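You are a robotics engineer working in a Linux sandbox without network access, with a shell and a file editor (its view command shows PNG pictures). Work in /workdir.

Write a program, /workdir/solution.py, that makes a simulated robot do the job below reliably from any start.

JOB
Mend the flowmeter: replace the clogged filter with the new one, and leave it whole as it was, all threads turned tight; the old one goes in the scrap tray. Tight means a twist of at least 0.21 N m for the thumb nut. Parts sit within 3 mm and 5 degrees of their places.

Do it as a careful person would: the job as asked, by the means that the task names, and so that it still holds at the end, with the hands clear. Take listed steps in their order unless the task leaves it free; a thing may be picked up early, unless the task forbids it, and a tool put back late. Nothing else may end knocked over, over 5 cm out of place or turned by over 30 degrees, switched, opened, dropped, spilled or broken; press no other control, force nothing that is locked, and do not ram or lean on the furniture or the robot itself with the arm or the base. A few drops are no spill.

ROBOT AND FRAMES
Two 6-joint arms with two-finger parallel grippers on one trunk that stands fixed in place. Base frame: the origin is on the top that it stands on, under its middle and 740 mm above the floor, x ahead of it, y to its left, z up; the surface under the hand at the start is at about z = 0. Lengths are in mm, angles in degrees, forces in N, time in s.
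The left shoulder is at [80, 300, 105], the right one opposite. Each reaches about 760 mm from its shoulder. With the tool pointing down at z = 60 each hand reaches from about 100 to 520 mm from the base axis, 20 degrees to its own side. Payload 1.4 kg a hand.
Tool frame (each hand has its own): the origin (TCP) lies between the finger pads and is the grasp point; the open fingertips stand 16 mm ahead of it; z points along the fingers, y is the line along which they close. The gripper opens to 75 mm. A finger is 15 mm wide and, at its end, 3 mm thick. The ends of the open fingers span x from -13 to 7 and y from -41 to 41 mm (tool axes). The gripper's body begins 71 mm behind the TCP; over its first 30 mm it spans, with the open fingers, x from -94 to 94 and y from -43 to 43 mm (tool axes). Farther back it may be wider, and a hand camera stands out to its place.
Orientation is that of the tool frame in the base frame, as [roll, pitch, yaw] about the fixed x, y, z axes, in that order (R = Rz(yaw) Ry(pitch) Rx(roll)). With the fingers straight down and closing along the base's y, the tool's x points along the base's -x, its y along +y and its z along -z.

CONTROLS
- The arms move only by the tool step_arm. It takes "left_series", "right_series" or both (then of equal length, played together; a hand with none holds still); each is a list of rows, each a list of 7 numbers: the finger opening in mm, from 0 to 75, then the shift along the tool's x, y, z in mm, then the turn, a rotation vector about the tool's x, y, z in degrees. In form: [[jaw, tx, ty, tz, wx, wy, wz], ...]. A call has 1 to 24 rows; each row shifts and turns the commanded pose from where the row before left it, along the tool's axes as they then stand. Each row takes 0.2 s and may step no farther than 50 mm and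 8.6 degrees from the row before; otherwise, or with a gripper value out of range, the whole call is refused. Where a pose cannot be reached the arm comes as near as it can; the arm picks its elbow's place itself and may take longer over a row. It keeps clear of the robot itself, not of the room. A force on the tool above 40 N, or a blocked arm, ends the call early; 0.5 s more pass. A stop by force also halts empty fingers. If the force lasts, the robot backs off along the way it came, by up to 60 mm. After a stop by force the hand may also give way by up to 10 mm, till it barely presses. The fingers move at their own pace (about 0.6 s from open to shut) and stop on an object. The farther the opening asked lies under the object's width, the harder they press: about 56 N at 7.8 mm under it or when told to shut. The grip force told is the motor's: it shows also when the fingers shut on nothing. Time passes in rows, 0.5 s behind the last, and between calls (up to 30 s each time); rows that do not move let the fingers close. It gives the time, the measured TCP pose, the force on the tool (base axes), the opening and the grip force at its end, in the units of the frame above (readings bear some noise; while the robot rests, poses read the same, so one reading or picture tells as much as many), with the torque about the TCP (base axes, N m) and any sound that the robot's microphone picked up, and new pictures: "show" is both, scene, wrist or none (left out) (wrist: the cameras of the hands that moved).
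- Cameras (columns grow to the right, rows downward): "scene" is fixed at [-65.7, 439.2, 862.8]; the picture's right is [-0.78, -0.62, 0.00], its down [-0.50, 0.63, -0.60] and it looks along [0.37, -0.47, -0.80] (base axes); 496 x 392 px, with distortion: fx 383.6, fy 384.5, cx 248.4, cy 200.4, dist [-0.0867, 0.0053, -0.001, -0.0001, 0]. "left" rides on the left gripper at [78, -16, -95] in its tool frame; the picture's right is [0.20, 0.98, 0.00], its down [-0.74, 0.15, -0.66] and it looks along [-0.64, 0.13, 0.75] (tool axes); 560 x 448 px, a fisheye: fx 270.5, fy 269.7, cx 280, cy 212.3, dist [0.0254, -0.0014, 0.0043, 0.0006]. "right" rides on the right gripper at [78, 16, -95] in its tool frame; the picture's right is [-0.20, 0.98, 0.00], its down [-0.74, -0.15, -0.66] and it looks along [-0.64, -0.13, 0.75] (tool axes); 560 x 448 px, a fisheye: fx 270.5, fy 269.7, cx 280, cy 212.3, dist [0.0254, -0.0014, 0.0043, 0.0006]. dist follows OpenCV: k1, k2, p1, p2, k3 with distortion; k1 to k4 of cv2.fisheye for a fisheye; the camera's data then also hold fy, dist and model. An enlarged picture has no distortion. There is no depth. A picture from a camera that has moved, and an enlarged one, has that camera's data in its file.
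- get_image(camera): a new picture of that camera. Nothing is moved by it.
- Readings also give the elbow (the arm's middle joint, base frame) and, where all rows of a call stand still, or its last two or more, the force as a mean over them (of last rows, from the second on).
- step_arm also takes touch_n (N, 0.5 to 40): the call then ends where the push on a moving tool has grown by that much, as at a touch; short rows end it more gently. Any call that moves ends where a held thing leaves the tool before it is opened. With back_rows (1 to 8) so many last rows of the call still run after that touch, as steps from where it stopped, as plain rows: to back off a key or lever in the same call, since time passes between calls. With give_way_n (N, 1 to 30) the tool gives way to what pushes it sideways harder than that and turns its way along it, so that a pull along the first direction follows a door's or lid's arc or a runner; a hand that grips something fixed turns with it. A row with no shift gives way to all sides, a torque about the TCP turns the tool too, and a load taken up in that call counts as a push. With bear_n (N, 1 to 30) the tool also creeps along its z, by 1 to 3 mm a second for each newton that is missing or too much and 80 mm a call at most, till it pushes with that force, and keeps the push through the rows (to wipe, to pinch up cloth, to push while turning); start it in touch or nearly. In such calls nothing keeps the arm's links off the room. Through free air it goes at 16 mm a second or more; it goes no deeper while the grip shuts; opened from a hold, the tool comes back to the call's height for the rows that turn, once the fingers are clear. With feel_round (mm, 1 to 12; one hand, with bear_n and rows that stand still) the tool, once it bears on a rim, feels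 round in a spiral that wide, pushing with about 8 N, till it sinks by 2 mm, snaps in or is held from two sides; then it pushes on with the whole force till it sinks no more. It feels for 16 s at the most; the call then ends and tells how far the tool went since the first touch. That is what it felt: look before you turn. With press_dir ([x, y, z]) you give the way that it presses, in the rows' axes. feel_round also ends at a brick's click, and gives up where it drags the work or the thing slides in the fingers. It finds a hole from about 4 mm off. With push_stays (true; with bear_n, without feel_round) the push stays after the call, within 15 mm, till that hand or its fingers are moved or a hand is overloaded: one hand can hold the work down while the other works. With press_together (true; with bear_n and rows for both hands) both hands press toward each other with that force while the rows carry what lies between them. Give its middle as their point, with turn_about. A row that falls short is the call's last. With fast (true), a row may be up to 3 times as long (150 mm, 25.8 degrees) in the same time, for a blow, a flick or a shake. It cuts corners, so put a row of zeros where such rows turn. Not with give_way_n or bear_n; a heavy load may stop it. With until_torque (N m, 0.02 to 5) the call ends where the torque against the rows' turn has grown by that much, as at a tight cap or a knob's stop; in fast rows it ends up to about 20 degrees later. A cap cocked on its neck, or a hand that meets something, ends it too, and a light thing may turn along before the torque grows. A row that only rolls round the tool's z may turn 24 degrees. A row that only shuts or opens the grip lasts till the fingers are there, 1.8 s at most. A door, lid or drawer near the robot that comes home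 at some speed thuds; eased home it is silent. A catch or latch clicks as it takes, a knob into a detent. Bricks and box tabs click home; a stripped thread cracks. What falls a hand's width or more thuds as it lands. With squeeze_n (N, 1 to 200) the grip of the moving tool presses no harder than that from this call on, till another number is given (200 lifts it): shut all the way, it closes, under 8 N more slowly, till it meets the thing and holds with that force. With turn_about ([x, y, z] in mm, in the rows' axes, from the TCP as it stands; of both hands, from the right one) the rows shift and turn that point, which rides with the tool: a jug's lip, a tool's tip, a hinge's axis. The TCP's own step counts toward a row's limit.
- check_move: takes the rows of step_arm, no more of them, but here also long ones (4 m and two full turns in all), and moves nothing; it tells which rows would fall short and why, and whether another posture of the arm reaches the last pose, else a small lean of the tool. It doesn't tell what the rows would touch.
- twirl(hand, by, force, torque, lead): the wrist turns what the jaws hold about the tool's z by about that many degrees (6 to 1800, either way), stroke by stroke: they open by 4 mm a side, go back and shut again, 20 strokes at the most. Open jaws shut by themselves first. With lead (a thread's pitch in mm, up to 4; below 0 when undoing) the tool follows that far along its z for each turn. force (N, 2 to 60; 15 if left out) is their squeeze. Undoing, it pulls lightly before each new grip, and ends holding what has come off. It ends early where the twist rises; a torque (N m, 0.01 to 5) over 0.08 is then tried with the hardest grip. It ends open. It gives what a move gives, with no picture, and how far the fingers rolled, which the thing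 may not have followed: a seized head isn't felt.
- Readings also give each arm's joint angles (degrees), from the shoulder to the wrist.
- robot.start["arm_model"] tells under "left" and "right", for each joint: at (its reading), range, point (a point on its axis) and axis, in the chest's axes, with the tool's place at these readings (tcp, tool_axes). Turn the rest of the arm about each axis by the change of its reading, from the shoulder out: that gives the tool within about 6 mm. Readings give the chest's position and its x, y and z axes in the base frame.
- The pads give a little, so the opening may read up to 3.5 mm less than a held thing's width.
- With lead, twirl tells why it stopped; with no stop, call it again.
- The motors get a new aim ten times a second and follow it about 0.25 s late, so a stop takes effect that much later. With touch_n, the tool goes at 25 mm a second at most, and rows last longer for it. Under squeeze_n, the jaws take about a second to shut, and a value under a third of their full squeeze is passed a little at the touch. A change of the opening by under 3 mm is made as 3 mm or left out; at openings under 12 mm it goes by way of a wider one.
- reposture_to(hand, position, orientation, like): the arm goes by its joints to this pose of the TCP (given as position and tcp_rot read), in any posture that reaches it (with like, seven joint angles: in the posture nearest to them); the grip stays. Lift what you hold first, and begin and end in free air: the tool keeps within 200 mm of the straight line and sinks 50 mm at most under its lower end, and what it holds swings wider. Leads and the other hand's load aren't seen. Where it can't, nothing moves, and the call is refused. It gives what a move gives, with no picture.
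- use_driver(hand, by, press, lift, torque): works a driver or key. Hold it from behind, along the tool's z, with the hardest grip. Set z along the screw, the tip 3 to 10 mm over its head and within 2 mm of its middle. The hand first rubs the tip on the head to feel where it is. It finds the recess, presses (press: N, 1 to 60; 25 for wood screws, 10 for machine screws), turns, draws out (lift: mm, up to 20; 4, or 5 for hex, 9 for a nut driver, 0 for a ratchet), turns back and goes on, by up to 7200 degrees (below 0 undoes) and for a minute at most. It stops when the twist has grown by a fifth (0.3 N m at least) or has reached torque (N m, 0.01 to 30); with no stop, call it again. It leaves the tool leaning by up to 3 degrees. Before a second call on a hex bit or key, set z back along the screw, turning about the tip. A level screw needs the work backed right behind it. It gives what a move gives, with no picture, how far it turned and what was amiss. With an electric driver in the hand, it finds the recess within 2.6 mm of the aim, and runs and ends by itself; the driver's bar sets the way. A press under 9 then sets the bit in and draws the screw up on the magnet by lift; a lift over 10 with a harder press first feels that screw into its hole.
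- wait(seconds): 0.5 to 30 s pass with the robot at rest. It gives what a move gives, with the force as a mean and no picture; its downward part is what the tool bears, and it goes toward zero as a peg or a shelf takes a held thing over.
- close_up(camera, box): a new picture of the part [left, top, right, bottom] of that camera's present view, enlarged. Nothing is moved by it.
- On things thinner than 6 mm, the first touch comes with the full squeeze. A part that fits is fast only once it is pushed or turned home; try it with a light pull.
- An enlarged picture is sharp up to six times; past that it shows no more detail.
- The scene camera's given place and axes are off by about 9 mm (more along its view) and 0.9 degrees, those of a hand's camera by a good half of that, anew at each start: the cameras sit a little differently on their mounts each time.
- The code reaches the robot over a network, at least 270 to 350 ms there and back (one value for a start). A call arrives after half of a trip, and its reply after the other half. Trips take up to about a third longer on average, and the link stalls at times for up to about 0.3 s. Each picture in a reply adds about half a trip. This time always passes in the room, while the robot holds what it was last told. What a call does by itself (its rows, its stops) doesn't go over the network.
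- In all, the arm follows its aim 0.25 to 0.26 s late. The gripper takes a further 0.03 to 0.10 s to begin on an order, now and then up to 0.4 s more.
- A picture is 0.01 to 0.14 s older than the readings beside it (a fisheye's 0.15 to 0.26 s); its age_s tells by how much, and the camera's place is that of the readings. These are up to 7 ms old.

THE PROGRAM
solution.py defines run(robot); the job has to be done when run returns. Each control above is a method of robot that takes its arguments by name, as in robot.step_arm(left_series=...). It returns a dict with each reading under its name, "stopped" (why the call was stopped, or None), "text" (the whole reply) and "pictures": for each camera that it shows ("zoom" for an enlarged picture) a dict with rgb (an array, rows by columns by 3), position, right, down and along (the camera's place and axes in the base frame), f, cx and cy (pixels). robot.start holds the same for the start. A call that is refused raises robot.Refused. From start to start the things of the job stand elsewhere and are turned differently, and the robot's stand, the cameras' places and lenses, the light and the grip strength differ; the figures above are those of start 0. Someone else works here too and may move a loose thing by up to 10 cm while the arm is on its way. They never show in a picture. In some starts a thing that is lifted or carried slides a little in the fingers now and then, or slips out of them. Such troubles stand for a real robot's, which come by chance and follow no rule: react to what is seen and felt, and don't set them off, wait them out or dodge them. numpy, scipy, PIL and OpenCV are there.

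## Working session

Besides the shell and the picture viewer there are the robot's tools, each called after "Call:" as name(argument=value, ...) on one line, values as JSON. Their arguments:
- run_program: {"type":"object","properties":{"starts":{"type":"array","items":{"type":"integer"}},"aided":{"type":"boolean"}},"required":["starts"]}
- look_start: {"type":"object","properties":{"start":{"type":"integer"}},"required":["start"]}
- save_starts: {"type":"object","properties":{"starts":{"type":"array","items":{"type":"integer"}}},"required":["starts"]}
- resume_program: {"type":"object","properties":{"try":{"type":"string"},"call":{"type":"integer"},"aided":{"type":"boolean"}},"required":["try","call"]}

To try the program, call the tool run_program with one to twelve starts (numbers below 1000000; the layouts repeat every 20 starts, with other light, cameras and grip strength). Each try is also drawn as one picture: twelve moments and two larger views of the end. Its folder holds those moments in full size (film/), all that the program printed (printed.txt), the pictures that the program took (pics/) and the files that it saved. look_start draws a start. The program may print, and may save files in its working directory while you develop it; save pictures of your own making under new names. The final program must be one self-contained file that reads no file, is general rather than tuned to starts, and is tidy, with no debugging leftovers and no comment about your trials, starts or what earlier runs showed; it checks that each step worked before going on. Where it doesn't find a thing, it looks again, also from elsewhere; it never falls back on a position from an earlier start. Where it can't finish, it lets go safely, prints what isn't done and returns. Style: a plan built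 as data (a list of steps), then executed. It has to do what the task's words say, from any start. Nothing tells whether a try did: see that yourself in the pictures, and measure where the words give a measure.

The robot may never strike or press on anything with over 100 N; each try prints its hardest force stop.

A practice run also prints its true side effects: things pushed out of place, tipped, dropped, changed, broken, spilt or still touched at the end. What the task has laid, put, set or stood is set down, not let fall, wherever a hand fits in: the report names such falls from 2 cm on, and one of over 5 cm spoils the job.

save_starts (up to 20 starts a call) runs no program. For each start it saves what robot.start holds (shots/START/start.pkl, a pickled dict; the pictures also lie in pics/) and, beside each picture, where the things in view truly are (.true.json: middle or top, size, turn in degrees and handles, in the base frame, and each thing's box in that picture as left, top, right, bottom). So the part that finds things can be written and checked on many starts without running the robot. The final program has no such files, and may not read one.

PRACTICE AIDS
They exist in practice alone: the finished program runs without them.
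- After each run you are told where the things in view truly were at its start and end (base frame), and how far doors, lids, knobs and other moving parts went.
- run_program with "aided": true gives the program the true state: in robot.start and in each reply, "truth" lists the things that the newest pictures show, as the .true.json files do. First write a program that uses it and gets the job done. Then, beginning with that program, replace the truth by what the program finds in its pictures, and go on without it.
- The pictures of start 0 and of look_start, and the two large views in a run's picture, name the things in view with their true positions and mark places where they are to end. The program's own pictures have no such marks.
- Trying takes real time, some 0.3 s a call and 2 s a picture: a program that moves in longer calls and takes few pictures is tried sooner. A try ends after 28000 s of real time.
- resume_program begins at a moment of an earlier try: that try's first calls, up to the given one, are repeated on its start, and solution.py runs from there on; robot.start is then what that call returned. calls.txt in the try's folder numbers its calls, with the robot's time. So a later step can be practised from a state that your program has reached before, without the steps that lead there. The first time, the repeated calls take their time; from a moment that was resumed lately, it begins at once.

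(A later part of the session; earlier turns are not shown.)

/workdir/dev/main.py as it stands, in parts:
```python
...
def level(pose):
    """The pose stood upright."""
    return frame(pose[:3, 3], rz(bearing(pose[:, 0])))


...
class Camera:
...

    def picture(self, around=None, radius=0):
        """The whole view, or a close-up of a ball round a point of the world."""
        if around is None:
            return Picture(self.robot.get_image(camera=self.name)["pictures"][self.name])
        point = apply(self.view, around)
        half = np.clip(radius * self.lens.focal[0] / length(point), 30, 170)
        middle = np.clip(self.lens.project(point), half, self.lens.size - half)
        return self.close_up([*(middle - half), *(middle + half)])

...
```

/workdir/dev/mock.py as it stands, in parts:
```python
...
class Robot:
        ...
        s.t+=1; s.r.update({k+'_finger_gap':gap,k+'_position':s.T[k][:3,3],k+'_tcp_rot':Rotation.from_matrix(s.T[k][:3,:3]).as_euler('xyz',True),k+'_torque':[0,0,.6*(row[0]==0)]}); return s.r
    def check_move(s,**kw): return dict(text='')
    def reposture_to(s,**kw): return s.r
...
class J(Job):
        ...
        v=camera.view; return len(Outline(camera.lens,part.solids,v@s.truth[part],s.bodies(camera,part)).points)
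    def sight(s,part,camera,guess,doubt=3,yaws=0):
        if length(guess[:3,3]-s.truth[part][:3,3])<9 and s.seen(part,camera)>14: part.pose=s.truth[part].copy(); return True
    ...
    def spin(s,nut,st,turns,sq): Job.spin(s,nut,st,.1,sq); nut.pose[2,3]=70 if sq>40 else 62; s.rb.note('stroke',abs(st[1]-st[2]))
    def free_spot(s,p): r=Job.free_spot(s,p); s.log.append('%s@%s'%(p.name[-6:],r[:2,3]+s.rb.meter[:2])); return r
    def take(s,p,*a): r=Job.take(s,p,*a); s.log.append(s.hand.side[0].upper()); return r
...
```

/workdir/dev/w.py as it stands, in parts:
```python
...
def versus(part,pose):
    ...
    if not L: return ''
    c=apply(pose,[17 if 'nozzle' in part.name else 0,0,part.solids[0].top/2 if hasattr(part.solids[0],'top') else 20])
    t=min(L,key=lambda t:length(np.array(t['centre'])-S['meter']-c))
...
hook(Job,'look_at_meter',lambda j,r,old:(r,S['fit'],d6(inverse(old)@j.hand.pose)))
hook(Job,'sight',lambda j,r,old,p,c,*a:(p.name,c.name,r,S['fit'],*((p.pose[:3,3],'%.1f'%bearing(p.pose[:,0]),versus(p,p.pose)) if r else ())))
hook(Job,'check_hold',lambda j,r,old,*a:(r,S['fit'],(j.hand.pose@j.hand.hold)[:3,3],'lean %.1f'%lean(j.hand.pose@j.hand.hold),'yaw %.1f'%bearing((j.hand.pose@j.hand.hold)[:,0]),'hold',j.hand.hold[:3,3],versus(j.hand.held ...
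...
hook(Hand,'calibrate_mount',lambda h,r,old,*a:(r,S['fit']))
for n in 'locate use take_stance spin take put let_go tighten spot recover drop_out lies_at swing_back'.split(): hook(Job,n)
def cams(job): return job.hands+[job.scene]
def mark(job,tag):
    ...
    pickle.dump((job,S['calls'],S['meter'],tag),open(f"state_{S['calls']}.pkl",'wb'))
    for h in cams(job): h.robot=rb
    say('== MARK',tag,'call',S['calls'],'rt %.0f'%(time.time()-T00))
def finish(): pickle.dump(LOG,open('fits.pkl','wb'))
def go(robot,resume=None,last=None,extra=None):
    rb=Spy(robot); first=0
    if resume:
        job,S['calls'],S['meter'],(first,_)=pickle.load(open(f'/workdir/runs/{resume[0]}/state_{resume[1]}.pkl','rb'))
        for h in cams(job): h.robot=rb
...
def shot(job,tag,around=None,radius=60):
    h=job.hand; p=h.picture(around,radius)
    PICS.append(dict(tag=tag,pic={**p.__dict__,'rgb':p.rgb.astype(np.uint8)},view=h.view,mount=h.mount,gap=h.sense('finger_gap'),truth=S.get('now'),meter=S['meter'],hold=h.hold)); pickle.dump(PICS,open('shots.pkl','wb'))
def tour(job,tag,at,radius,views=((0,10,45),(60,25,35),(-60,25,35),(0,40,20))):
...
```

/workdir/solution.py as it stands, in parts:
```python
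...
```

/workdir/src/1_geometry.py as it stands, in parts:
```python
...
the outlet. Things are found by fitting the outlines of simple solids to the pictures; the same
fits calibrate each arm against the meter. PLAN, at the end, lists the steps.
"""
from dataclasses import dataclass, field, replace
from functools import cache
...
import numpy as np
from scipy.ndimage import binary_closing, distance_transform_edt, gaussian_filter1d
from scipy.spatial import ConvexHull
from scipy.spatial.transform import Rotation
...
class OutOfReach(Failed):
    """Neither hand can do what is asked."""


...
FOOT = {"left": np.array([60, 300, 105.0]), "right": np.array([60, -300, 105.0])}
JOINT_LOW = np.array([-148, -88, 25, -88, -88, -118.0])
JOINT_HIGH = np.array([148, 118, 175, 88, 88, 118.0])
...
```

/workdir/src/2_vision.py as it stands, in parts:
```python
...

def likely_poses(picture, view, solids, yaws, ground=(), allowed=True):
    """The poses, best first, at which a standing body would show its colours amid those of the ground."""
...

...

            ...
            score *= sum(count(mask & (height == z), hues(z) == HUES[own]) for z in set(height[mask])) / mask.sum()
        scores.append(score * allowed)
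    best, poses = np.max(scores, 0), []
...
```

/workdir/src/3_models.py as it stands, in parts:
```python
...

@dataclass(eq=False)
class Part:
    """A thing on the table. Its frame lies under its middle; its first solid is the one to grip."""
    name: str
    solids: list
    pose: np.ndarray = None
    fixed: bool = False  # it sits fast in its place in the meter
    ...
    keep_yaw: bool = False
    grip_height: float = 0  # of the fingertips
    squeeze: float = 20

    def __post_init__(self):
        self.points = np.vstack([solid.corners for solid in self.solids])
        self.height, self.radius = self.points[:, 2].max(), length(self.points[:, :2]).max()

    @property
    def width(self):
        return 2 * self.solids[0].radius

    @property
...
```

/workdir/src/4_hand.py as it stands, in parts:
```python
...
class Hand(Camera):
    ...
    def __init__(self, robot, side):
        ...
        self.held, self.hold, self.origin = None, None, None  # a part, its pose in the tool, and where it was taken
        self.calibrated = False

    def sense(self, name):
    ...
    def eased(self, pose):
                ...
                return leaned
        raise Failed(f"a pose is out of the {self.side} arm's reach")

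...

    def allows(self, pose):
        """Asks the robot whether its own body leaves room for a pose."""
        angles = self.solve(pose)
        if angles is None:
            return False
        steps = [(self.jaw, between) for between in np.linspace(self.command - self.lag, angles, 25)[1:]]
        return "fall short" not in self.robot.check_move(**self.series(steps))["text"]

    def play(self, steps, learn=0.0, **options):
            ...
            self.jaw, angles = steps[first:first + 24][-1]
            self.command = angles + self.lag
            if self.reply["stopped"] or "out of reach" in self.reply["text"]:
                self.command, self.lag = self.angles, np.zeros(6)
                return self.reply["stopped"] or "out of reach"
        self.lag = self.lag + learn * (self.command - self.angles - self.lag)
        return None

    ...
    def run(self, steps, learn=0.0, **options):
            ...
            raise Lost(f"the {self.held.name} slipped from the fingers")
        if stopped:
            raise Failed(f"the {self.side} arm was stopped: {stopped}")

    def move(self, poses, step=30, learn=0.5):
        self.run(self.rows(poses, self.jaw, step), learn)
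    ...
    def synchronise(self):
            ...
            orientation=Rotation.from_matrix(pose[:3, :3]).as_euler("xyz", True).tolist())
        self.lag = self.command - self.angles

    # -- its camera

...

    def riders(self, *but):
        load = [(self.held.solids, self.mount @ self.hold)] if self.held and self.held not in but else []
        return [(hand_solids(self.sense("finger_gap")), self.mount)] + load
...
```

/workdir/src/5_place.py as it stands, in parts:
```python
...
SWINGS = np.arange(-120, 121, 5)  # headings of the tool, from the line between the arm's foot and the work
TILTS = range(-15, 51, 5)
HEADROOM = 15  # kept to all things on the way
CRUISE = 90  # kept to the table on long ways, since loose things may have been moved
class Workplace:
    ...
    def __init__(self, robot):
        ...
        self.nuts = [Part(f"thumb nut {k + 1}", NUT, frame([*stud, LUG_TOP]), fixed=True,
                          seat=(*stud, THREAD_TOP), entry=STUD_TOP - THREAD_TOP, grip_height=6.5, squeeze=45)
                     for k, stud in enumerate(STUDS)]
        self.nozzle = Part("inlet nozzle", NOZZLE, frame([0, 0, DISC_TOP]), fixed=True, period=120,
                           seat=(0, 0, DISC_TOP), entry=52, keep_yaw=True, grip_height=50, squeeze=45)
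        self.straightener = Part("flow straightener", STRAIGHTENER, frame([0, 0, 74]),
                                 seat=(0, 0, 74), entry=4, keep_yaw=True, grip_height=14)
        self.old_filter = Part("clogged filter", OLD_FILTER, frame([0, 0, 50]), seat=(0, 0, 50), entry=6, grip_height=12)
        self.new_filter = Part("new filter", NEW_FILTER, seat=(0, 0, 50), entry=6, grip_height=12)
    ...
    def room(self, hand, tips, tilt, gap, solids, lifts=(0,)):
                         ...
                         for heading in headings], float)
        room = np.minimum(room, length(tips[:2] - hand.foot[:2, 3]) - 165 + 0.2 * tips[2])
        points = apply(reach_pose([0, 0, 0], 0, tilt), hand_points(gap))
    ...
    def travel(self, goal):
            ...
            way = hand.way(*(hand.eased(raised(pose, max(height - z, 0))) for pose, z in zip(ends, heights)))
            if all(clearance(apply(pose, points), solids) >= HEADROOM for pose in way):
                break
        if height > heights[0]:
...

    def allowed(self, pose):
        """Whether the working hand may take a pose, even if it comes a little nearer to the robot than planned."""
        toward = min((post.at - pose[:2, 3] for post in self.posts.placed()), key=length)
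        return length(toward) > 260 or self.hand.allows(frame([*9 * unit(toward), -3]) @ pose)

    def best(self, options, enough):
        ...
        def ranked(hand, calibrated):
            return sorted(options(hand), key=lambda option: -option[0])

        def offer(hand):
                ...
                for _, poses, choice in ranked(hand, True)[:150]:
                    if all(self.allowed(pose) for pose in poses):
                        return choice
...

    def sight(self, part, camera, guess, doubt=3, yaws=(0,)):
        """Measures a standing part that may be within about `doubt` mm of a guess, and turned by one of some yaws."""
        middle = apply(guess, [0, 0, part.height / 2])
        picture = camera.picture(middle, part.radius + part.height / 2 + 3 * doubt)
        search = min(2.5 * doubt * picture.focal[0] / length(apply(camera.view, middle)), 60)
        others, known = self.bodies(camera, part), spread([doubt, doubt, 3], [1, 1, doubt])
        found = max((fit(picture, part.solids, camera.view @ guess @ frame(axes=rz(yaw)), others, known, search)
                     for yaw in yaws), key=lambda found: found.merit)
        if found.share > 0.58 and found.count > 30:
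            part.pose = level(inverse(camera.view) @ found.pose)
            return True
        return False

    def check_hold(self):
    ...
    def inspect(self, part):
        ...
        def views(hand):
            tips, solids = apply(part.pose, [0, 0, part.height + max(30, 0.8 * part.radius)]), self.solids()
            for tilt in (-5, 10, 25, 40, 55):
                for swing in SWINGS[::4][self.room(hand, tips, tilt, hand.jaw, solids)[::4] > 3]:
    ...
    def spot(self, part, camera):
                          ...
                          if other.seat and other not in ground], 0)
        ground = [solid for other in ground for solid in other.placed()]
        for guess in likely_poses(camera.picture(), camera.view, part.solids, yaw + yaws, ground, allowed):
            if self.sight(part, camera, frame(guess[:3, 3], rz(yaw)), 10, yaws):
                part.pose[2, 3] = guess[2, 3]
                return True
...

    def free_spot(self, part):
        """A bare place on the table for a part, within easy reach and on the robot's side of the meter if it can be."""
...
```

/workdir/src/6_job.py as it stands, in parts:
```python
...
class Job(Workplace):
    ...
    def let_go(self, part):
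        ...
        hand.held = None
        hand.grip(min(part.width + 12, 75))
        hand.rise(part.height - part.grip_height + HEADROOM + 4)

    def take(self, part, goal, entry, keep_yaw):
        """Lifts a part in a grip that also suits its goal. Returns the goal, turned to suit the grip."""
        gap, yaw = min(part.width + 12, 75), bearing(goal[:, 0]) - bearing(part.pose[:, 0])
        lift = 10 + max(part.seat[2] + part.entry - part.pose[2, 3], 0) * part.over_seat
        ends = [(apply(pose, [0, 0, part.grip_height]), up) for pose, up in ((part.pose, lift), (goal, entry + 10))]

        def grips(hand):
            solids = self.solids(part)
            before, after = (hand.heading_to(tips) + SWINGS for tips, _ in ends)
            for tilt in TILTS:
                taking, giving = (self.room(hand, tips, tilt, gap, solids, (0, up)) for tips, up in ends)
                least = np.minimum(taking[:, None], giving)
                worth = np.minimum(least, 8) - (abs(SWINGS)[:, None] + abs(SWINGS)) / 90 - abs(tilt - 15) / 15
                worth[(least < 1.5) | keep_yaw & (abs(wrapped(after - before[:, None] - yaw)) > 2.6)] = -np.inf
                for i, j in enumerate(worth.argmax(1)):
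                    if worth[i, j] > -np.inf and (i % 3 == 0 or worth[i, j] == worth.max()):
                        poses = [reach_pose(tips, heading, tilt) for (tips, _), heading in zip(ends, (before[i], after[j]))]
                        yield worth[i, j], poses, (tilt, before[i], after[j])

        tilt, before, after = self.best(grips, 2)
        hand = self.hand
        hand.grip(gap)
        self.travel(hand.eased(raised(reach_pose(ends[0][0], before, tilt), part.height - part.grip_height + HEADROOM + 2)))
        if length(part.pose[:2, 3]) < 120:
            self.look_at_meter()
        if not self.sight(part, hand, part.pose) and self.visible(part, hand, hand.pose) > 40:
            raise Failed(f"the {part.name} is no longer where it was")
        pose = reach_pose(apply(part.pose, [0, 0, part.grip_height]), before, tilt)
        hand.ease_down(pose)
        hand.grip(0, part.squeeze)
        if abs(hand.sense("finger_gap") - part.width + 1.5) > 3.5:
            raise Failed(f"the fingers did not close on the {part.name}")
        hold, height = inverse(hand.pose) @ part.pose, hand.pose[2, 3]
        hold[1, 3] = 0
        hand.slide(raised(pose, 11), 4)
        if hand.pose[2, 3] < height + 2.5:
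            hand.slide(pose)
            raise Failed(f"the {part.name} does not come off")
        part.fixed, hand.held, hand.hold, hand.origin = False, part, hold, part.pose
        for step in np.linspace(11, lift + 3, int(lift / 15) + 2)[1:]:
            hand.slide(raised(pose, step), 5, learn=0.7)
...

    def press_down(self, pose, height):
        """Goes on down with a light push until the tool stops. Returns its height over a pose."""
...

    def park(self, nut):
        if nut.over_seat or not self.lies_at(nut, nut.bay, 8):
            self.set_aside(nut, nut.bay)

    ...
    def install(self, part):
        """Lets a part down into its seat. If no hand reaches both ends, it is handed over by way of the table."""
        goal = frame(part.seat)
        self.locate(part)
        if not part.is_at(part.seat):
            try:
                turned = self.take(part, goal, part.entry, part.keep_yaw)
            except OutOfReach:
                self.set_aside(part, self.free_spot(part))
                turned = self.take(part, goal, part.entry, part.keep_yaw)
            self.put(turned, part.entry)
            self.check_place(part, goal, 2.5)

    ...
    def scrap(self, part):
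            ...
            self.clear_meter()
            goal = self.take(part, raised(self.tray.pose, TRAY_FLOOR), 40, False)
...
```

```bash
cd /workdir; cat runs/026_start35/solution.py; python3 - <<'E'
import pickle
d=pickle.load(open('runs/026_start35/cm.pkl','rb'))
print(type(d),len(d))
it=list(d.items()) if isinstance(d,dict) else d
for x in it[:60:6]: print(str(x)[:700])
E
```

```text
import sys; sys.path.insert(0,'/workdir/dev')
from w import *
def run(robot):
    job=Job(robot); job.raise_hands(); out=[]
    for h in job.hands:
        job.hand=h; h.errors[:]=0
        job.travel(h.eased(reach_pose([330,150,190] if h.side=='left' else [300,50,190],h.heading_to([330,100]),25)))
        for at in ([143,200],[173,243],[150,255]):
          for tilt in range(-50,51,10):
            for sw in range(-120,121,15):
                P=[reach_pose([*at,z],h.heading_to(at)+sw,tilt) for z in (60,50,42,34,26,18,12,6)]
                A=[h.solve(p) for p in P]
                if any(a is None for a in A): continue
                if min(min((a-JOINT_LOW).min(),(JOINT_HIGH-a).min()) for a in A)<0: continue
                Q=list(np.linspace(h.command-h.lag,A[0],18)[1:])+A[1:]
                r=robot.check_move(**h.series([(60,q) for q in Q])); out.append((h.side,at,tilt,sw,[h.margin(p) for p in P],np.array(A),r['text']))
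        job.rest()
    pickle.dump(out,open('cm.pkl','wb'))
<class 'list'> 580
('left', [143, 200], -50, -120, [np.float64(13.249367469648442), np.float64(12.839521991844657), np.float64(12.572756323895192), np.float64(12.126797321577405), np.float64(10.553844364696337), np.float64(9.082359753316402), np.float64(8.051386946438669), np.float64(7.087592777561345)], array([[-123.02459743,   -1.63346276,  147.46768582,   73.12004073,
         -34.25108801,   34.84413457],
       [-123.02459743,    0.45824378,  148.54715537,   69.94886464,
         -34.25108801,   34.84413457],
       [-123.02459743,    2.24605513,  149.33689659,   67.37131208,
         -34.25108801,   34.84413457],
       [-123.02459743,    4.13393383,  150.05814653,   64.76218344,
         -34.25108801,  
('left', [143, 200], -50, 45, [np.float64(0.7397971987475103), np.float64(2.8403291340999175), np.float64(4.5066575734600605), np.float64(6.158726822665955), np.float64(7.794842606113406), np.float64(9.413229844177778), np.float64(10.61427939335978), np.float64(11.60366659056342)], array([[-24.71808783,  24.91085142, 116.17047491,  87.2602028 ,
         14.7490486 , -12.76199366],
       [-24.71808783,  26.29225574, 116.88960252,  85.15967087,
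         14.7490486 , -12.76199366],
       [-24.71808783,  27.44552465, 117.40266205,  83.49334243,
         14.7490486 , -12.76199366],
       [-24.71808783,  28.6402005 , 117.86005545,  81.84127318,
         14.7490486 , -12.76199366],
       [-24.7
('left', [143, 200], -40, -120, [np.float64(14.333625480039757), np.float64(17.42616685953476), np.float64(16.70540252940314), np.float64(15.061182019397279), np.float64(13.504890129279147), np.float64(12.044955305831044), np.float64(11.018584736905533), np.float64(10.055322670820354)], array([[-118.02976295,  -13.78679097,  147.29602027,   73.66637452,
         -30.55962336,   44.72203504],
       [-118.02976295,  -12.21173187,  148.81350255,   70.57383314,
         -30.55962336,   44.72203504],
       [-118.02976295,  -10.81920697,  149.96748092,   68.02732986,
         -30.55962336,   44.72203504],
       [-118.02976295,   -9.3048779 ,  151.06496342,   65.4155183 ,
         -30.55962336, 
('left', [143, 200], -40, -30, [np.float64(3.129005965946959), np.float64(5.337525310277073), np.float64(7.099377300656826), np.float64(8.139679902909458), np.float64(8.48368715509796), np.float64(8.88314665691487), np.float64(9.221666821294273), np.float64(9.595407577603718)], array([[-66.50910272,  18.08481001, 116.22025751,  84.87099403,
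         -8.81862116,  10.65470912],
       [-66.50910272,  19.25345719, 117.26012967,  82.66247469,
         -8.81862116,  10.65470912],
       [-66.50910272,  20.2440851 , 118.03135375,  80.9006227 ,
         -8.81862116,  10.65470912],
       [-66.50910272,  21.28338046, 118.74821458,  79.14446651,
         -8.81862116,  10.65470912],
       [-66.50910
('left', [143, 200], -40, 60, [np.float64(7.04196562165437), np.float64(9.409875447881603), np.float64(11.307293467949648), np.float64(11.603842498027012), np.float64(11.721067814892459), np.float64(11.893965129164107), np.float64(12.062969147353035), np.float64(12.267829586744918)], array([[-17.71924159,  11.95150687, 123.77234099,  80.95803438,
         17.2132758 , -21.66702631],
       [-17.71924159,  13.21896975, 124.87278794,  78.59012455,
         17.2132758 , -21.66702631],
       [-17.71924159,  14.29693648, 125.69223923,  76.69270653,
         17.2132758 , -21.66702631],
       [-17.71924159,  15.43106685, 126.45673608,  74.79407932,
         17.2132758 , -21.66702631],
       [-17
('left', [143, 200], -30, -105, [np.float64(14.317171823928675), np.float64(17.116198471178393), np.float64(19.116121520721503), np.float64(17.542203050905062), np.float64(16.056249379171806), np.float64(14.665900178549919), np.float64(13.690663079444079), np.float64(12.777128691279225)], array([[-102.97828993,  -15.52804825,  141.27978131,   73.68282818,
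         -23.31379811,   48.28237033],
       [-102.97828993,  -14.4290972 ,  142.9798569 ,   70.88380153,
         -23.31379811,   48.28237033],
       [-102.97828993,  -13.43951685,  144.28853305,   68.58554504,
         -23.31379811,   48.28237033],
       [-102.97828993,  -12.34746779,  145.54938707,   66.23264195,
         -23.31379811
('left', [143, 200], -30, -15, [np.float64(5.058084406585739), np.float64(5.0886663757555555), np.float64(5.154049422552963), np.float64(5.262541995081004), np.float64(5.420235616773264), np.float64(5.633068943871024), np.float64(5.832346555869184), np.float64(6.06822237236707)], array([[-57.82459768,  10.03065766, 118.48346979,  81.2741465 ,
         -3.73337956,   6.48943615],
       [-57.82459768,  11.01432102, 119.81629435,  78.95765858,
         -3.73337956,   6.48943615],
       [-57.82459768,  11.86468277, 120.82416602,  77.09942516,
         -3.73337956,   6.48943615],
       [-57.82459768,  12.77126361, 121.77959413,  75.23741621,
         -3.73337956,   6.48943615],
       [-57.824
('left', [143, 200], -30, 75, [np.float64(12.064863118139158), np.float64(14.63903488960105), np.float64(15.304482647521269), np.float64(15.043967982814246), np.float64(14.50938939677522), np.float64(13.075822784009594), np.float64(12.068777283199504), np.float64(11.124250223789053)], array([[-12.70666518,  -2.42798044, 131.13185227,  75.93513688,
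         17.67896758, -33.50896379],
       [-12.70666518,  -1.34042023, 132.61846383,  73.36096511,
         17.67896758, -33.50896379],
       [-12.70666518,  -0.38741126, 133.75163728,  71.2747827 ,
         17.67896758, -33.50896379],
       [-12.70666518,   0.64045449, 134.83358469,  69.16496952,
         17.67896758, -33.50896379],
       [-1
('left', [143, 200], -20, -90, [np.float64(14.75339370777445), np.float64(17.38017855829264), np.float64(18.65080310401362), np.float64(17.127876020739734), np.float64(15.69653994147068), np.float64(14.364502356274537), np.float64(13.435425598551765), np.float64(12.570098934425838)], array([[-89.27232876, -17.40219148, 137.04744583,  73.24660629,
        -15.42228025,  49.28213231],
       [-89.27232876, -16.6262175 , 138.8982567 ,  70.61982144,
        -15.42228025,  49.28213231],
       [-89.27232876, -15.90806282, 140.33250653,  68.46741693,
        -15.42228025,  49.28213231],
       [-89.27232876, -15.09911905, 141.7240306 ,  66.2669491 ,
        -15.42228025,  49.28213231],
       [-89
('left', [143, 200], -20, 0, [np.float64(2.4153850826310617), np.float64(2.0844471360177153), np.float64(1.854744534616941), np.float64(1.664421813071873), np.float64(1.5211287079666154), np.float64(1.4325390343604028), np.float64(1.406606064070715), np.float64(1.3412531250975188)], array([[-5.03073268e+01,  5.26952280e-01,  1.22615344e+02,
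         7.68577040e+01,  1.36860118e-15, -5.92631754e-16],
       [-5.03073268e+01,  1.33733193e+00,  1.24216843e+02,
         7.44458254e+01,  1.36860118e-15, -5.92631754e-16],
       [-5.03073268e+01,  2.05736112e+00,  1.25443426e+02,
         7.24992133e+01,  1.36860118e-15, -5.92631754e-16],
       [-5.03073268e+01,  2.84199430e+00,  1.26620768e+02,
```

```bash
cd /workdir; python3 - <<'E'
import pickle,collections,re
d=pickle.load(open('runs/026_start35/cm.pkl','rb'))
c=collections.Counter(re.sub(r'[\d.]+','#',x[-1])[:150] for x in d)
seen=set()
for x in d:
    k=re.sub(r'[\d., ]+','#',x[-1])[:150]
    if k not in seen: seen.add(k); print(x[:4],repr(x[-1][:520]))
E
```

```text
('left', [143, 200], -50, -120) "left hand would fall short: row 13, 14, 15, 16, 17, 18, 19, 20, 21, 22, 23, 24 (row 13: the arm would meet the robot's body; short by 6.0 mm and 5.0 degrees; no clear posture reaches the last pose from here)"
('left', [143, 200], -50, -75) "left hand would fall short: row 17, 18, 19, 20, 21, 22, 23, 24 (row 17: the arm would meet the robot's body; short by 6.0 mm and 7.0 degrees; no clear posture reaches the last pose from here; it does with the tool turned by [11.0, 16.0, 23.0] degrees about the base axes)"
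('left', [143, 200], -50, -60) 'every row is in reach'
('left', [143, 200], -50, 120) "left hand would fall short: row 16, 17 (row 16: the arm would meet the robot's body; short by 7.0 mm and 6.0 degrees; another posture of the arm reaches the last pose)"
('right', [143, 200], -50, 105) 'right hand would fall short: row 14, 15, 16, 17, 18, 19, 20, 21, 22, 23, 24 (row 14: the arm would meet the other arm; short by 7.0 mm and 3.0 degrees; no clear posture reaches the last pose from here)'
('right', [143, 200], -50, 120) "right hand would fall short: row 16, 17, 18, 19, 20, 21, 22, 23, 24 (row 16: the arm would meet the robot's body; short by 13.0 mm and 6.0 degrees; no clear posture reaches the last pose from here)"
('right', [143, 200], 30, -60) 'right hand would fall short: row 18, 19, 21 (row 18: the arm would meet the other arm; short by 5.0 mm and 0.0 degrees; no clear posture reaches the last pose from here; it does with the tool turned by [10.0, 26.0, 11.0] degrees about the base axes)'
```

```bash
cd /workdir; cat > dev/t30.py <<'E'
import sys,pickle; sys.path.insert(0,'dev')
from main import *
import main as M
M.JOINT_LOW[2]=40
class R: start=pickle.load(open('shots/0/start.pkl','rb'))
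h=Hand(R,'left'); h.errors[:]=0
for r in range(180,480,20):
    out=[]
    for sw in range(50,125,5):
        m=min(h.margin(reach_pose([60+r,300,z],sw,t)) for t in np.linspace(-44,46,7) for z in (8,50))
        out.append('%4d'%m)
    print(r,''.join(out))
print('   ',''.join('%4d'%s for s in range(50,125,5)))
E
python3 dev/t30.py
```

```text
180    2   4   5   7   8   4  -1  -5 -10 -14 -18 -22 -25 -29 -32
200    1   2   4   6   8   8   2  -2  -7 -12 -16 -20 -24 -27 -30
220    0   0   2   4   7   9   5   0  -5  -9 -14 -18 -22 -26 -29
240   -2  -1   1   3   5   8   8   2  -2  -7 -12 -17 -21 -25 -28
260   -5  -3   0   1   4   7  10   4   0  -6 -11 -15 -19 -23 -27
280   -8  -6  -3   0   2   5   8   6   0  -4  -9 -14 -18 -23 -26
300  -12  -9  -6  -2   0   3   7   8   2  -3  -8 -13 -17 -22 -26
320  -16 -12  -9  -5  -2   1   5  10   3  -1  -7 -12 -17 -21 -25
340  -22 -17 -13  -9  -5   0   3   8   5   0  -6 -11 -16 -20 -24
360  -33 -24 -18 -13  -8  -3   1   6   6   0  -5 -10 -15 -19 -24
380  -99 -99 -28 -20 -13  -7  -1   4   7   1  -4  -9 -14 -19 -23
400  -99 -99 -99 -99 -20 -12  -5   0   5   0  -6 -12 -18 -24 -30
420  -99 -99 -99 -99 -99 -21 -11  -3   2  -4 -11 -18 -25 -99 -99
440  -99 -99 -99 -99 -99 -99 -99  -8   0  -8 -17 -31 -99 -99 -99
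460  -99 -99 -99 -99 -99 -99 -99 -99  -6 -17 -99 -99 -99 -99 -99
      50  55  60  65  70  75  80  85  90  95 100 105 110 115 120
```

```bash
cd /workdir; rm -rf src_025; cp -r src src_025; python3 - <<'E'
import re
def sub(f,a,b,n=1):
    s=open('src/'+f).read(); assert s.count(a)>=1,(f,a); assert n==0 or s.count(a)==n,(f,a,s.count(a)); open('src/'+f,'w').write(s.replace(a,b))
sub('1_geometry.py','JOINT_LOW = np.array([-148, -88, 25,','JOINT_LOW = np.array([-148, -88, 40,')
sub('1_geometry.py','PLAN, at the end, lists the steps.\n"""\n','plan(), at the end, lists the steps.\n"""\nimport re\n')
# hand
sub('4_hand.py','''        self.calibrated = False
''','''        self.calibrated, self.settled = False, True
        self.snags = []  # poses in which it was stopped
''')
sub('4_hand.py','''    def allows(self, pose):
        """Asks the robot whether its own body leaves room for a pose."""
        angles = self.solve(pose)
        if angles is None:
            return False
        steps = [(self.jaw, between) for between in np.linspace(self.command - self.lag, angles, 25)[1:]]
        return "fall short" not in self.robot.check_move(**self.series(steps))["text"]
''','''    def allows(self, poses):
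        """Asks the robot whether its own body leaves room along some poses. The way to the first is not judged."""
        way = [self.solve(poses[int(k)]) for k in np.linspace(0, len(poses) - 1, 10)]
        if any(angles is None for angles in way):
            return False
        steps = [(self.jaw, angles) for angles in (*np.linspace(self.command - self.lag, way[0], 16)[1:-1], *way)]
        last_short = re.search(r"fall short: row (\\d+, )*(\\d+)", self.robot.check_move(**self.series(steps))["text"])
        return not last_short or int(last_short[2]) <= len(steps) - len(way)

    def shuns(self, poses):
        """Whether it has been stopped before in a pose like one of these."""
        offsets = (untwist(inverse(snag) @ pose) for snag in self.snags for pose in poses)
        return any(length(offset[:3]) < 80 and np.degrees(length(offset[3:])) < 20 for offset in offsets)
''')
sub('4_hand.py','''            self.command = angles + self.lag
''','''            self.command, self.settled = angles + self.lag, False
''')
sub('4_hand.py','''        self.lag = self.lag + learn * (self.command - self.angles - self.lag)
''','''        self.lag = np.clip(self.lag + learn * (self.command - self.angles - self.lag), -4, 4)
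''')
sub('4_hand.py','''        if stopped:
            raise Failed(f"the {self.side} arm was stopped: {stopped}")
''','''        if stopped:
            self.snags.append(self.pose)
            raise Failed(f"the {self.side} arm was stopped: {stopped}")
''')
sub('4_hand.py','''        self.lag = self.command - self.angles

''','''        self.lag, self.settled = np.clip(self.command - self.angles, -4, 4), False

''')
sub('4_hand.py','''    def riders(self, *but):
''','''    def picture(self, around=None, radius=0):
        if not self.settled:
            self.reply, self.settled = self.robot.wait(seconds=0.6), True
        return super().picture(around, radius)

    def riders(self, *but):
''')
# models
sub('3_models.py','''@dataclass(eq=False)
class Part:
    """A thing on the table. Its frame lies under its middle; its first solid is the one to grip."""
    name: str
    solids: list
''','''UPRIGHT, LYING, INVERTED = 0, 90, 180  # a lying part has its foot toward x


def tumbled(shape, posture):
    """The solids of a round part in a posture."""
    if posture == UPRIGHT:
        return shape
    height, radius = max(solid.top for solid in shape), shape[0].radius
    if posture == INVERTED:
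        return [replace(solid, bottom=height - solid.top, top=height - solid.bottom) for solid in shape]
    return [Block([(height / 2 - z, *(polar(solid.radius, angle) + [0, radius])) for angle in range(0, 360, 15)
                   for z in (solid.bottom, solid.top)], solid.paint) for solid in shape]


@dataclass(eq=False)
class Part:
    """A thing on the table. Its frame lies under its middle; its first solid is the one to grip."""
    name: str
    shape: list  # its solids when it stands upright
''')
sub('3_models.py','''    grip_height: float = 0  # of the fingertips
    squeeze: float = 20

    def __post_init__(self):
        self.points = np.vstack([solid.corners for solid in self.solids])
        self.height, self.radius = self.points[:, 2].max(), length(self.points[:, :2]).max()

    @property
    def width(self):
        return 2 * self.solids[0].radius
''','''    waist: float = 0  # the height of the fingertips that grip it standing
    squeeze: float = 20
    dropped: bool = False  # its posture is in doubt

    def __post_init__(self):
        self.assume(UPRIGHT)

    def assume(self, posture):
        self.posture, self.solids = posture, tumbled(self.shape, posture)
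        self.points = np.vstack([solid.corners for solid in self.solids])
        self.height, self.radius = self.points[:, 2].max(), length(self.points[:, :2]).max()

    @property
    def width(self):
        return 2 * self.shape[0].radius

    @property
    def grip_height(self):
        return self.width / 2 - 4 if self.posture == LYING else self.waist
''')
# place
sub('5_place.py','TILTS = range(-15, 51, 5)','TILTS = range(-35, 51, 5)')
sub('5_place.py','grip_height=6.5, squeeze=45)','waist=6.5)')
sub('5_place.py','grip_height=50, squeeze=45)','waist=45, squeeze=45)')
sub('5_place.py','keep_yaw=True, grip_height=14)','keep_yaw=True, waist=8)')
sub('5_place.py','grip_height=12)','waist=10.5)',2)
sub('5_place.py','- 165 + 0.2 * tips[2])','- 165 + 0.2 * tips[2] - 2 * min(tilt + 10, 0))')
sub('5_place.py','''            if all(clearance(apply(pose, points), solids) >= HEADROOM for pose in way):
''','''            if all(clearance(apply(pose, points), solids) >= HEADROOM for pose in way) and self.allowed(way):
''')
sub('5_place.py','''    def allowed(self, pose):
        """Whether the working hand may take a pose, even if it comes a little nearer to the robot than planned."""
        toward = min((post.at - pose[:2, 3] for post in self.posts.placed()), key=length)
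        return length(toward) > 260 or self.hand.allows(frame([*9 * unit(toward), -3]) @ pose)
''','''    def allowed(self, poses, slack=0):
        """Whether the robot leaves the working hand room along some poses, even if it strays by `slack` mm."""
        toward = min((post.at - pose[:2, 3] for post in self.posts.placed() for pose in poses), key=length)
        return length(toward) > 260 or self.hand.allows([frame([*slack * unit(toward), -slack / 3]) @ pose for pose in poses])

    def approachable(self, pose):
        """Whether the working hand may come down to a pose from above."""
        try:
            return self.allowed([self.hand.eased(raised(pose, height)) for height in np.linspace(54, 0, 10)], 9)
        except OutOfReach:
            return False
''')
sub('4_hand.py','''raise Failed(f"a pose is out of the {self.side} arm's reach")''','''raise OutOfReach(f"a pose is out of the {self.side} arm's reach")''',2)
sub('1_geometry.py','"""Neither hand can do what is asked."""','"""An arm cannot get where it is needed."""')
sub('5_place.py','''key=lambda option: -option[0])
''','''key=lambda option: (hand.shuns(option[1]), -option[0]))
''')
sub('5_place.py','all(self.allowed(pose) for pose in poses)','all(map(self.approachable, poses))')
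sub('5_place.py','for tilt in (-5, 10, 25, 40, 55):','for tilt in range(-35, 56, 15):')
E
grep -n "OutOfReach" src/*.py
```

```text
src/1_geometry.py:23:class OutOfReach(Failed):
src/4_hand.py:91:        raise OutOfReach(f"a pose is out of the {self.side} arm's reach")
src/4_hand.py:149:                raise OutOfReach(f"a pose is out of the {self.side} arm's reach")
src/5_place.py:132:        except OutOfReach:
src/5_place.py:154:        raise OutOfReach("neither hand can get there")
src/5_place.py:224:            except OutOfReach:
src/6_job.py:129:            except OutOfReach:
```

```bash
cd /workdir; cat > dev/ed.py <<'E'
def sub(f,a,b,n=1):
    s=open('/workdir/src/'+f).read(); assert s.count(a)>=1,(f,a); assert n==0 or s.count(a)==n,(f,a,s.count(a)); open('/workdir/src/'+f,'w').write(s.replace(a,b))
E
python3 - <<'E'
import sys; sys.path.insert(0,'dev')
from ed import sub
sub('4_hand.py','''raise OutOfReach(f"a pose is out of the {self.side} arm's reach")''','''raise Failed(f"a pose is out of the {self.side} arm's reach")''',2)
sub('1_geometry.py','"""An arm cannot get where it is needed."""','"""Neither hand can do what is asked."""')
sub('5_place.py','''9)
        except OutOfReach:''','''9)
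        except Failed:''')
sub('5_place.py','''    def sight(self, part, camera, guess, doubt=3, yaws=(0,)):
        """Measures a standing part that may be within about `doubt` mm of a guess, and turned by one of some yaws."""
        middle = apply(guess, [0, 0, part.height / 2])
        picture = camera.picture(middle, part.radius + part.height / 2 + 3 * doubt)
        search = min(2.5 * doubt * picture.focal[0] / length(apply(camera.view, middle)), 60)
        others, known = self.bodies(camera, part), spread([doubt, doubt, 3], [1, 1, doubt])
        found = max((fit(picture, part.solids, camera.view @ guess @ frame(axes=rz(yaw)), others, known, search)
                     for yaw in yaws), key=lambda found: found.merit)
        if found.share > 0.58 and found.count > 30:
            part.pose = level(inverse(camera.view) @ found.pose)
            return True
        return False
''','''    def sight(self, part, camera, guess, doubt=3, yaws=(0,), share=0.58):
        """Measures a part at rest that may be within about `doubt` mm of a guess, and turned by one of some yaws."""
        middle = apply(guess, [0, 0, part.height / 2])
        picture = camera.picture(middle, part.radius + part.height / 2 + 3 * doubt)
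        search = min(2.5 * doubt * picture.focal[0] / length(apply(camera.view, middle)), 60)
        others, known = self.bodies(camera, part), spread([doubt, doubt, 3], [1, 1, 10 if part.dropped else doubt])
        guesses = [(part.posture, yaw) for yaw in yaws]
        if part.dropped:
            guesses = [(UPRIGHT, 0)] + [(LYING, yaw) for yaw in range(0, 360, 30)]
        fits = [fit(picture, tumbled(part.shape, posture), camera.view @ guess @ frame(axes=rz(yaw)), others, known, search)
                for posture, yaw in guesses]
        found, (posture, _) = max(zip(fits, guesses), key=lambda pair: pair[0].merit)
        if found.share > share and found.count > 30:
            part.pose = level(inverse(camera.view) @ found.pose)
            part.assume(posture)
            return True
        return False
''')
sub('5_place.py','''        ground = [solid for other in ground for solid in other.placed()]
        for guess in likely_poses(camera.picture(), camera.view, part.solids, yaw + yaws, ground, allowed):
            if self.sight(part, camera, frame(guess[:3, 3], rz(yaw)), 10, yaws):
''','''        odds = allowed if part.pose is None else allowed / (1 + (length(GRID - part.pose[:2, 3]) / 350) ** 4)
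        ground = [solid for other in ground for solid in other.placed()]
        for guess in likely_poses(camera.picture(), camera.view, part.shape, yaw + yaws, ground, odds):
            if self.sight(part, camera, frame(guess[:3, 3], rz(yaw)), 10, yaws, 0.58 if part.period else 0.7):
''')
sub('2_vision.py','ground=(), allowed=True)','ground=(), odds=1)')
sub('2_vision.py','score * allowed','score * odds')
s=open('src/5_place.py').read()
i=s.index('    def free_spot')
s=s[:i]+'''    def free_spot(self, part, lane=0):
        """A bare place on the table for a part, within easy reach and on the robot's side of the meter if it can be.

        Its x axis runs across the arm's line of reach, and along it `lane` mm more are bare to either side.
        """
        def along(distances):
            cells = [(GRID + share * lane * across - GRID[0, 0]) / CELL for share in (-1, -0.5, 0, 0.5, 1)]
            return np.min([map_coordinates(distances, cell.transpose(2, 0, 1), order=0) for cell in cells], 0)

        foot = self.nearer_hand().foot
        away = apply(inverse(foot), TABLE)[..., :2]
        across = unit(GRID - foot[:2, 3]) @ rz(-TIPPING_SWING)[:2, :2]
        cost = length(GRID) + abs(length(away) - 320) / 2 + 3 * np.maximum(away[..., 0] - inverse(foot)[0, 3], 0)
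        near, far, need = (235, 350, 65) if lane else (220, 470, max(part.radius + 25, 80))
        handy = along(np.min([solid.distance(TABLE) for solid in self.solids(part)], 0)) > need
        handy &= (near < length(away)) & (length(away) < far) & (away[..., 0] > 80)
        bare = length(GRID - part.pose[:2, 3]) < part.radius + part.height if lane else np.zeros(cost.shape, bool)
        for looks, camera in enumerate(self.viewpoints()):
            bare |= camera.picture().hues(apply(camera.view, TABLE)) == GREEN
            free = handy & (along(distance_transform_edt(binary_closing(bare, np.ones((3, 3)))) * CELL) > need - 10)
            if free.any() and cost[free].min() < cost[handy].min() + 40 * (looks + 1):
                return frame(TABLE[free][cost[free].argmin()], rz(bearing(across[free][cost[free].argmin()])))
        raise Failed(f"there is no free place for the {part.name}")
'''
open('src/5_place.py','w').write(s)
sub('1_geometry.py','gaussian_filter1d\n','gaussian_filter1d, map_coordinates\n')
sub('5_place.py','''HEADROOM = 15 ''','''TIPPING_TILTS, TIPPING_SWING = (46, -44), 82  # a quarter turn of the tool that keeps the gripper off the table
HEADROOM = 15 ''')

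s=open('src/6_job.py').read()
i=s.index('    def take(self'); j=s.index('    def press_down')
s=s[:i]+'''    def take(self, part, goal, entry, keep_yaw):
        """Lifts a part in a grip that also suits its goal. Returns the goal, turned to suit the grip."""
        lying, yaw = part.posture == LYING, bearing(part.pose[:, 0])
        lift = 10 + max(part.seat[2] + part.entry - part.pose[2, 3], 0) * part.over_seat
        ends = [(apply(pose, [0, 0, part.grip_height]), up) for pose, up in ((part.pose, lift), (goal, entry + 10))]

        def misfit(before, after):
            return wrapped(bearing(goal[:, 0]) - yaw - after + before, 180 if lying else 360) * keep_yaw

        def grips(hand):
            solids = self.solids(part)
            before, after = (hand.heading_to(tips) + SWINGS for tips, _ in ends)
            for tilt in TILTS:
                taking, giving = (self.room(hand, tips, tilt, part.gap, solids, (0, up)) for tips, up in ends)
                least = np.minimum(taking[:, None], giving)
                worth = np.minimum(least, 8) - (abs(SWINGS)[:, None] + abs(SWINGS)) / 90 - abs(tilt - 15) / 15
                worth[(least < 1.5) | (abs(misfit(before[:, None], after)) > 2.6)] = -np.inf
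                worth[lying & (abs(wrapped(before - yaw, 180)) > 8)] = -np.inf
                for i, j in enumerate(worth.argmax(1)):
                    if worth[i, j] > -np.inf and (i % 3 == 0 or worth[i, j] == worth.max()):
                        poses = [reach_pose(tips, heading, tilt) for (tips, _), heading in zip(ends, (before[i], after[j]))]
                        yield worth[i, j], poses, (tilt, before[i], after[j])

        tilt, before, after = self.best(grips, 2)
        self.lift(part, before, tilt, lift)
        return frame(goal[:3, 3], rz(bearing(goal[:, 0]) if keep_yaw and not lying else yaw + after - before))

    def fetch(self, part, goal, entry, keep_yaw):
        """Takes a part for a goal. If no hand reaches both ends, it is handed over by way of the table."""
        try:
            return self.take(part, goal, entry, keep_yaw)
        except OutOfReach:
            self.set_aside(part, self.free_spot(part))
            return self.take(part, goal, entry, keep_yaw)

    def lift(self, part, heading, tilt, rise):
        hand = self.hand
        hand.grip(part.gap)
        self.travel(hand.eased(reach_pose(apply(part.pose, [0, 0, part.height + HEADROOM + 2]), heading, tilt)))
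        if length(part.pose[:2, 3]) < 120:
            self.look_at_meter()
        if not self.sight(part, hand, part.pose) and self.visible(part, hand, hand.pose) > 40:
            raise Failed(f"the {part.name} is no longer where it was")
        pose = reach_pose(apply(part.pose, [0, 0, part.grip_height]), heading, tilt)
        hand.ease_down(pose)
        hand.grip(0, part.squeeze)
        if abs(hand.sense("finger_gap") - part.width + 1.5) > 3.5:
            raise Failed(f"the fingers did not close on the {part.name}")
        hold, height = inverse(hand.pose) @ part.pose, hand.pose[2, 3]
        hold[1, 3] = 0
        hand.slide(raised(pose, 11), 4)
        if hand.pose[2, 3] < height + 2.5:
            hand.slide(pose)
            raise Failed(f"the {part.name} does not come off")
        part.fixed, hand.held, hand.hold, hand.origin = False, part, hold, part.pose
        for step in np.linspace(11, rise + 3, int(rise / 15) + 2)[1:]:
            hand.slide(raised(pose, step), 5, learn=0.7)

'''+s[j:]
i=s.index('    def park(self')
s=s[:i]+'''    def tip_over(self, part, site):
        """Gives a tumbled part a quarter turn toward upright, swinging the tool along the site's x axis."""
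        heading = bearing(site[:, 0])
        backward = 180 * (part.posture == LYING and part.pose[:3, 0] @ site[:3, 0] < 0)
        self.use(self.nearer_hand())
        part.pose = frame(part.pose[:3, 3], rz(heading + backward))
        self.lift(part, heading, TIPPING_TILTS[bool(backward)], 20)
        hand, middle = self.hand, frame([0, 0, part.height / 2], ry(-90))
        part.assume(part.posture - 90)
        hand.hold = hand.hold @ middle @ frame([0, 0, -part.height / 2])
        self.put(site @ frame(axes=rz(backward)), 0)

    def stand_up(self, part):
        """Sets a part on its foot again if it has tumbled, at a place with room to swing the tool."""
        site = None
        for _ in range(6):
            if part.posture == UPRIGHT:
                return
            site = self.free_spot(part, 95) if site is None else site
            askew = part.posture == LYING and abs(part.pose[:3, 1] @ site[:3, 0]) > 0.25
            if askew or not part.is_at(site[:3, 3], 15):
                self.put(self.fetch(part, site, 0, part.posture == LYING), 0)
            else:
                self.tip_over(part, site)
            self.locate(part)
        raise Failed(f"the {part.name} does not stand up")

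'''+s[i:]
open('src/6_job.py','w').write(s)
sub('6_job.py','hand.grip(min(part.width + 12, 75))','hand.grip(part.gap)')
sub('3_models.py','''    @property
    def grip_height''','''    @property
    def gap(self):
        return min(self.width + 12, 75)

    @property
    def grip_height''')
sub('6_job.py','''        if nut.over_seat or not self.lies_at(nut, nut.bay, 8):
''','''        if nut.over_seat or not self.lies_at(nut, nut.bay, 8) or nut.posture != UPRIGHT:
            self.stand_up(nut)
''')
sub('6_job.py','''        """Lets a part down into its seat. If no hand reaches both ends, it is handed over by way of the table."""
        goal = frame(part.seat)
        self.locate(part)
        if not part.is_at(part.seat):
            try:
                turned = self.take(part, goal, part.entry, part.keep_yaw)
            except OutOfReach:
                self.set_aside(part, self.free_spot(part))
                turned = self.take(part, goal, part.entry, part.keep_yaw)
            self.put(turned, part.entry)
''','''        """Lets a part down into its seat."""
        goal = frame(part.seat)
        self.locate(part)
        self.stand_up(part)
        if not part.is_at(part.seat):
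            self.put(self.fetch(part, goal, part.entry, part.keep_yaw), part.entry)
''')
sub('6_job.py','goal = self.take(part, raised(self.tray.pose','goal = self.fetch(part, raised(self.tray.pose')
sub('6_job.py','''        if not nut.over_seat:
            self.install(nut)''','''        if not nut.over_seat or nut.posture != UPRIGHT:
            self.install(nut)''')
sub('6_job.py','''            part.pose, hand.held = level(hand.pose @ hand.hold), None
''','''            part.pose, part.dropped, hand.held = level(hand.pose @ hand.hold), not part.period, None
''')
E
python3 dev/build.py; python3 - <<'E'
s=open('/workdir/dev/w.py').read()
s=s.replace('''        for h in cams(job): h.robot=rb
    else:''','''        for h in cams(job): h.robot=rb
        fresh=Job(rb)
        for a,b in zip(job.parts+job.hands,fresh.parts+fresh.hands):
            for k,v in b.__dict__.items():
                if k not in a.__dict__ or k in ('shape','waist','squeeze','marks','face'): a.__dict__[k]=v
            if isinstance(a,Part): a.assume(a.posture)
    else:''')
s=s.replace("lies_at swing_back'","lies_at swing_back tip_over stand_up'")
s=s.replace("part.solids[0].top/2 if hasattr(part.solids[0],'top') else 20","20 if 'tray' in part.name else part.height/2")
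s=s.replace("(p.name,c.name,r,S['fit'],","(p.name,c.name,r,S['fit'],'P%d'%p.posture,")
open('/workdir/dev/w.py','w').write(s)
s=open('/workdir/dev/mock.py').read()
s=s.replace("    def check_move(","    def wait(s,**kw): return s.r\n    def check_move(").replace("def sight(s,part,camera,guess,doubt=3,yaws=0)","def sight(s,part,camera,guess,doubt=3,yaws=0,share=0)").replace("def free_spot(s,p): r=Job.free_spot(s,p)","def free_spot(s,p,*a): r=Job.free_spot(s,p,*a)")
open('/workdir/dev/mock.py','w').write(s)
E
time python3 dev/mock.py '[0,7,11]' 0; grep MARK runs/025_start22/trace.txt
```

```text
0 t702 rt69 L L L nozzle@[310. 280.] L htener@[ 175. -115.] L R R R R L L L {}
7 t716 rt68 L L R nozzle@[155. -50.] R htener@[360. 205.] R R R R R L L R {'stroke': (45, 5, 'spin')}
11 t632 rt65 L  nut 2@[275. 455.] L L nozzle@[315. 575.] L htener@[340.  45.] L L L L L L L L {'stroke': (65, 6, 'spin')}
   0.0  == MARK (0, 'raise the hands') call 0 rt 0
  13.7  == MARK (1, 'find the flowmeter') call 6 rt 9
  15.0  == MARK (2, 'calibrate the nearer arm') call 9 rt 15
  44.5  == MARK (3, 'find the new filter') call 22 rt 46
  50.6  == MARK (4, 'find the scrap tray') call 25 rt 52
  63.2  == MARK (5, 'take off thumb nut 1') call 31 rt 75
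 229.3  == MARK (6, 'take off thumb nut 2') call 101 rt 276
 385.7  == MARK (7, 'take off thumb nut 3') call 164 rt 453
 566.4  == MARK (8, 'take off the inlet nozzle') call 237 rt 644
 641.9  == MARK (9, 'take off the flow straightener') call 287 rt 727
 696.1  == MARK (10, 'put the clogged filter in the scrap tray') call 323 rt 791
 758.0  == MARK (11, 'fit the new filter') call 365 rt 866
 818.0  == MARK (12, 'fit the flow straightener') call 410 rt 939
 864.4  == MARK (13, 'fit the inlet nozzle') call 445 rt 1001
 922.5  == MARK (14, 'screw thumb nut 1 on tight') call 489 rt 1074
1107.4  == MARK (15, 'screw thumb nut 2 on tight') call 578 rt 1260
1287.3  == MARK (16, 'screw thumb nut 3 on tight') call 662 rt 1432
1470.2  == MARK (17, 'take the hand away') call 744 rt 1592
1480.4  == MARK (None, 'end') call 747 rt 1597
real	3m25.397s
user	3m21.879s
sys	0m0.902s
```

```bash
cd /workdir; cat > solution.py <<'E'
import sys,traceback; sys.path.insert(0,'/workdir/dev')
from w import *
def views(job,part,tag):
    job.locate(part); h=job.hand; solids=job.solids()
    tips=apply(part.pose,[0,0,part.height+30]); n=0
    for swing,tilt in ((0,10),(60,25),(-60,-10),(0,40),(-50,25),(70,-20)):
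        pose=reach_pose(tips,h.heading_to(tips)+swing,tilt)
        if h.margin(pose)<3 or clearance(apply(pose,hand_points(h.jaw)),solids)<10 or not job.approachable(pose): continue
        job.travel(pose); shot(job,(part.name,tag,swing,tilt),apply(part.pose,[0,0,part.height/2]),part.radius+part.height/2+9); PICS[-1].update(pose=part.pose,others=job.bodies(h,part))
    shot(job,(part.name,tag,'whole')); PICS[-1].update(pose=part.pose,others=job.bodies(h,part))
    job.rest(); c=job.scene
    for p in (c.picture(),c.picture(apply(part.pose,[0,0,part.height/2]),part.radius+part.height/2+30)):
        PICS.append(dict(tag=(part.name,tag,'scene'),pic={**p.__dict__,'rgb':p.rgb.astype(np.uint8)},view=c.view,pose=part.pose,others=job.bodies(c,part),truth=S.get('now'),meter=S['meter']))
    pickle.dump(PICS,open('shots.pkl','wb'))
    job.locate(part)
def extra(job):
    for part in (job.nuts[0],job.new_filter,job.straightener):
      try:
        job.locate(part); site=job.free_spot(part,95)
        job.put(job.fetch(part,site,0,False),0)
        views(job,part,'U')
        part.assume(INVERTED); job.tip_over(part,site)
        part.pose=part.pose@frame(axes=rz(180)); views(job,part,'L'); part.pose=part.pose@frame(axes=rz(180))
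        job.tip_over(part,site); part.assume(INVERTED); views(job,part,'I')
        mark(job,(11,'inverted '+part.name))
        job.stand_up(part); print(part.name,'stood up',versus(part,part.pose))
      except Exception as e:
        print(part.name,traceback.format_exc()[-500:]); attempt(job,job.recover,e)
def run(robot): go(robot,last=10,extra=extra)
E
```

```text
(no output)
```

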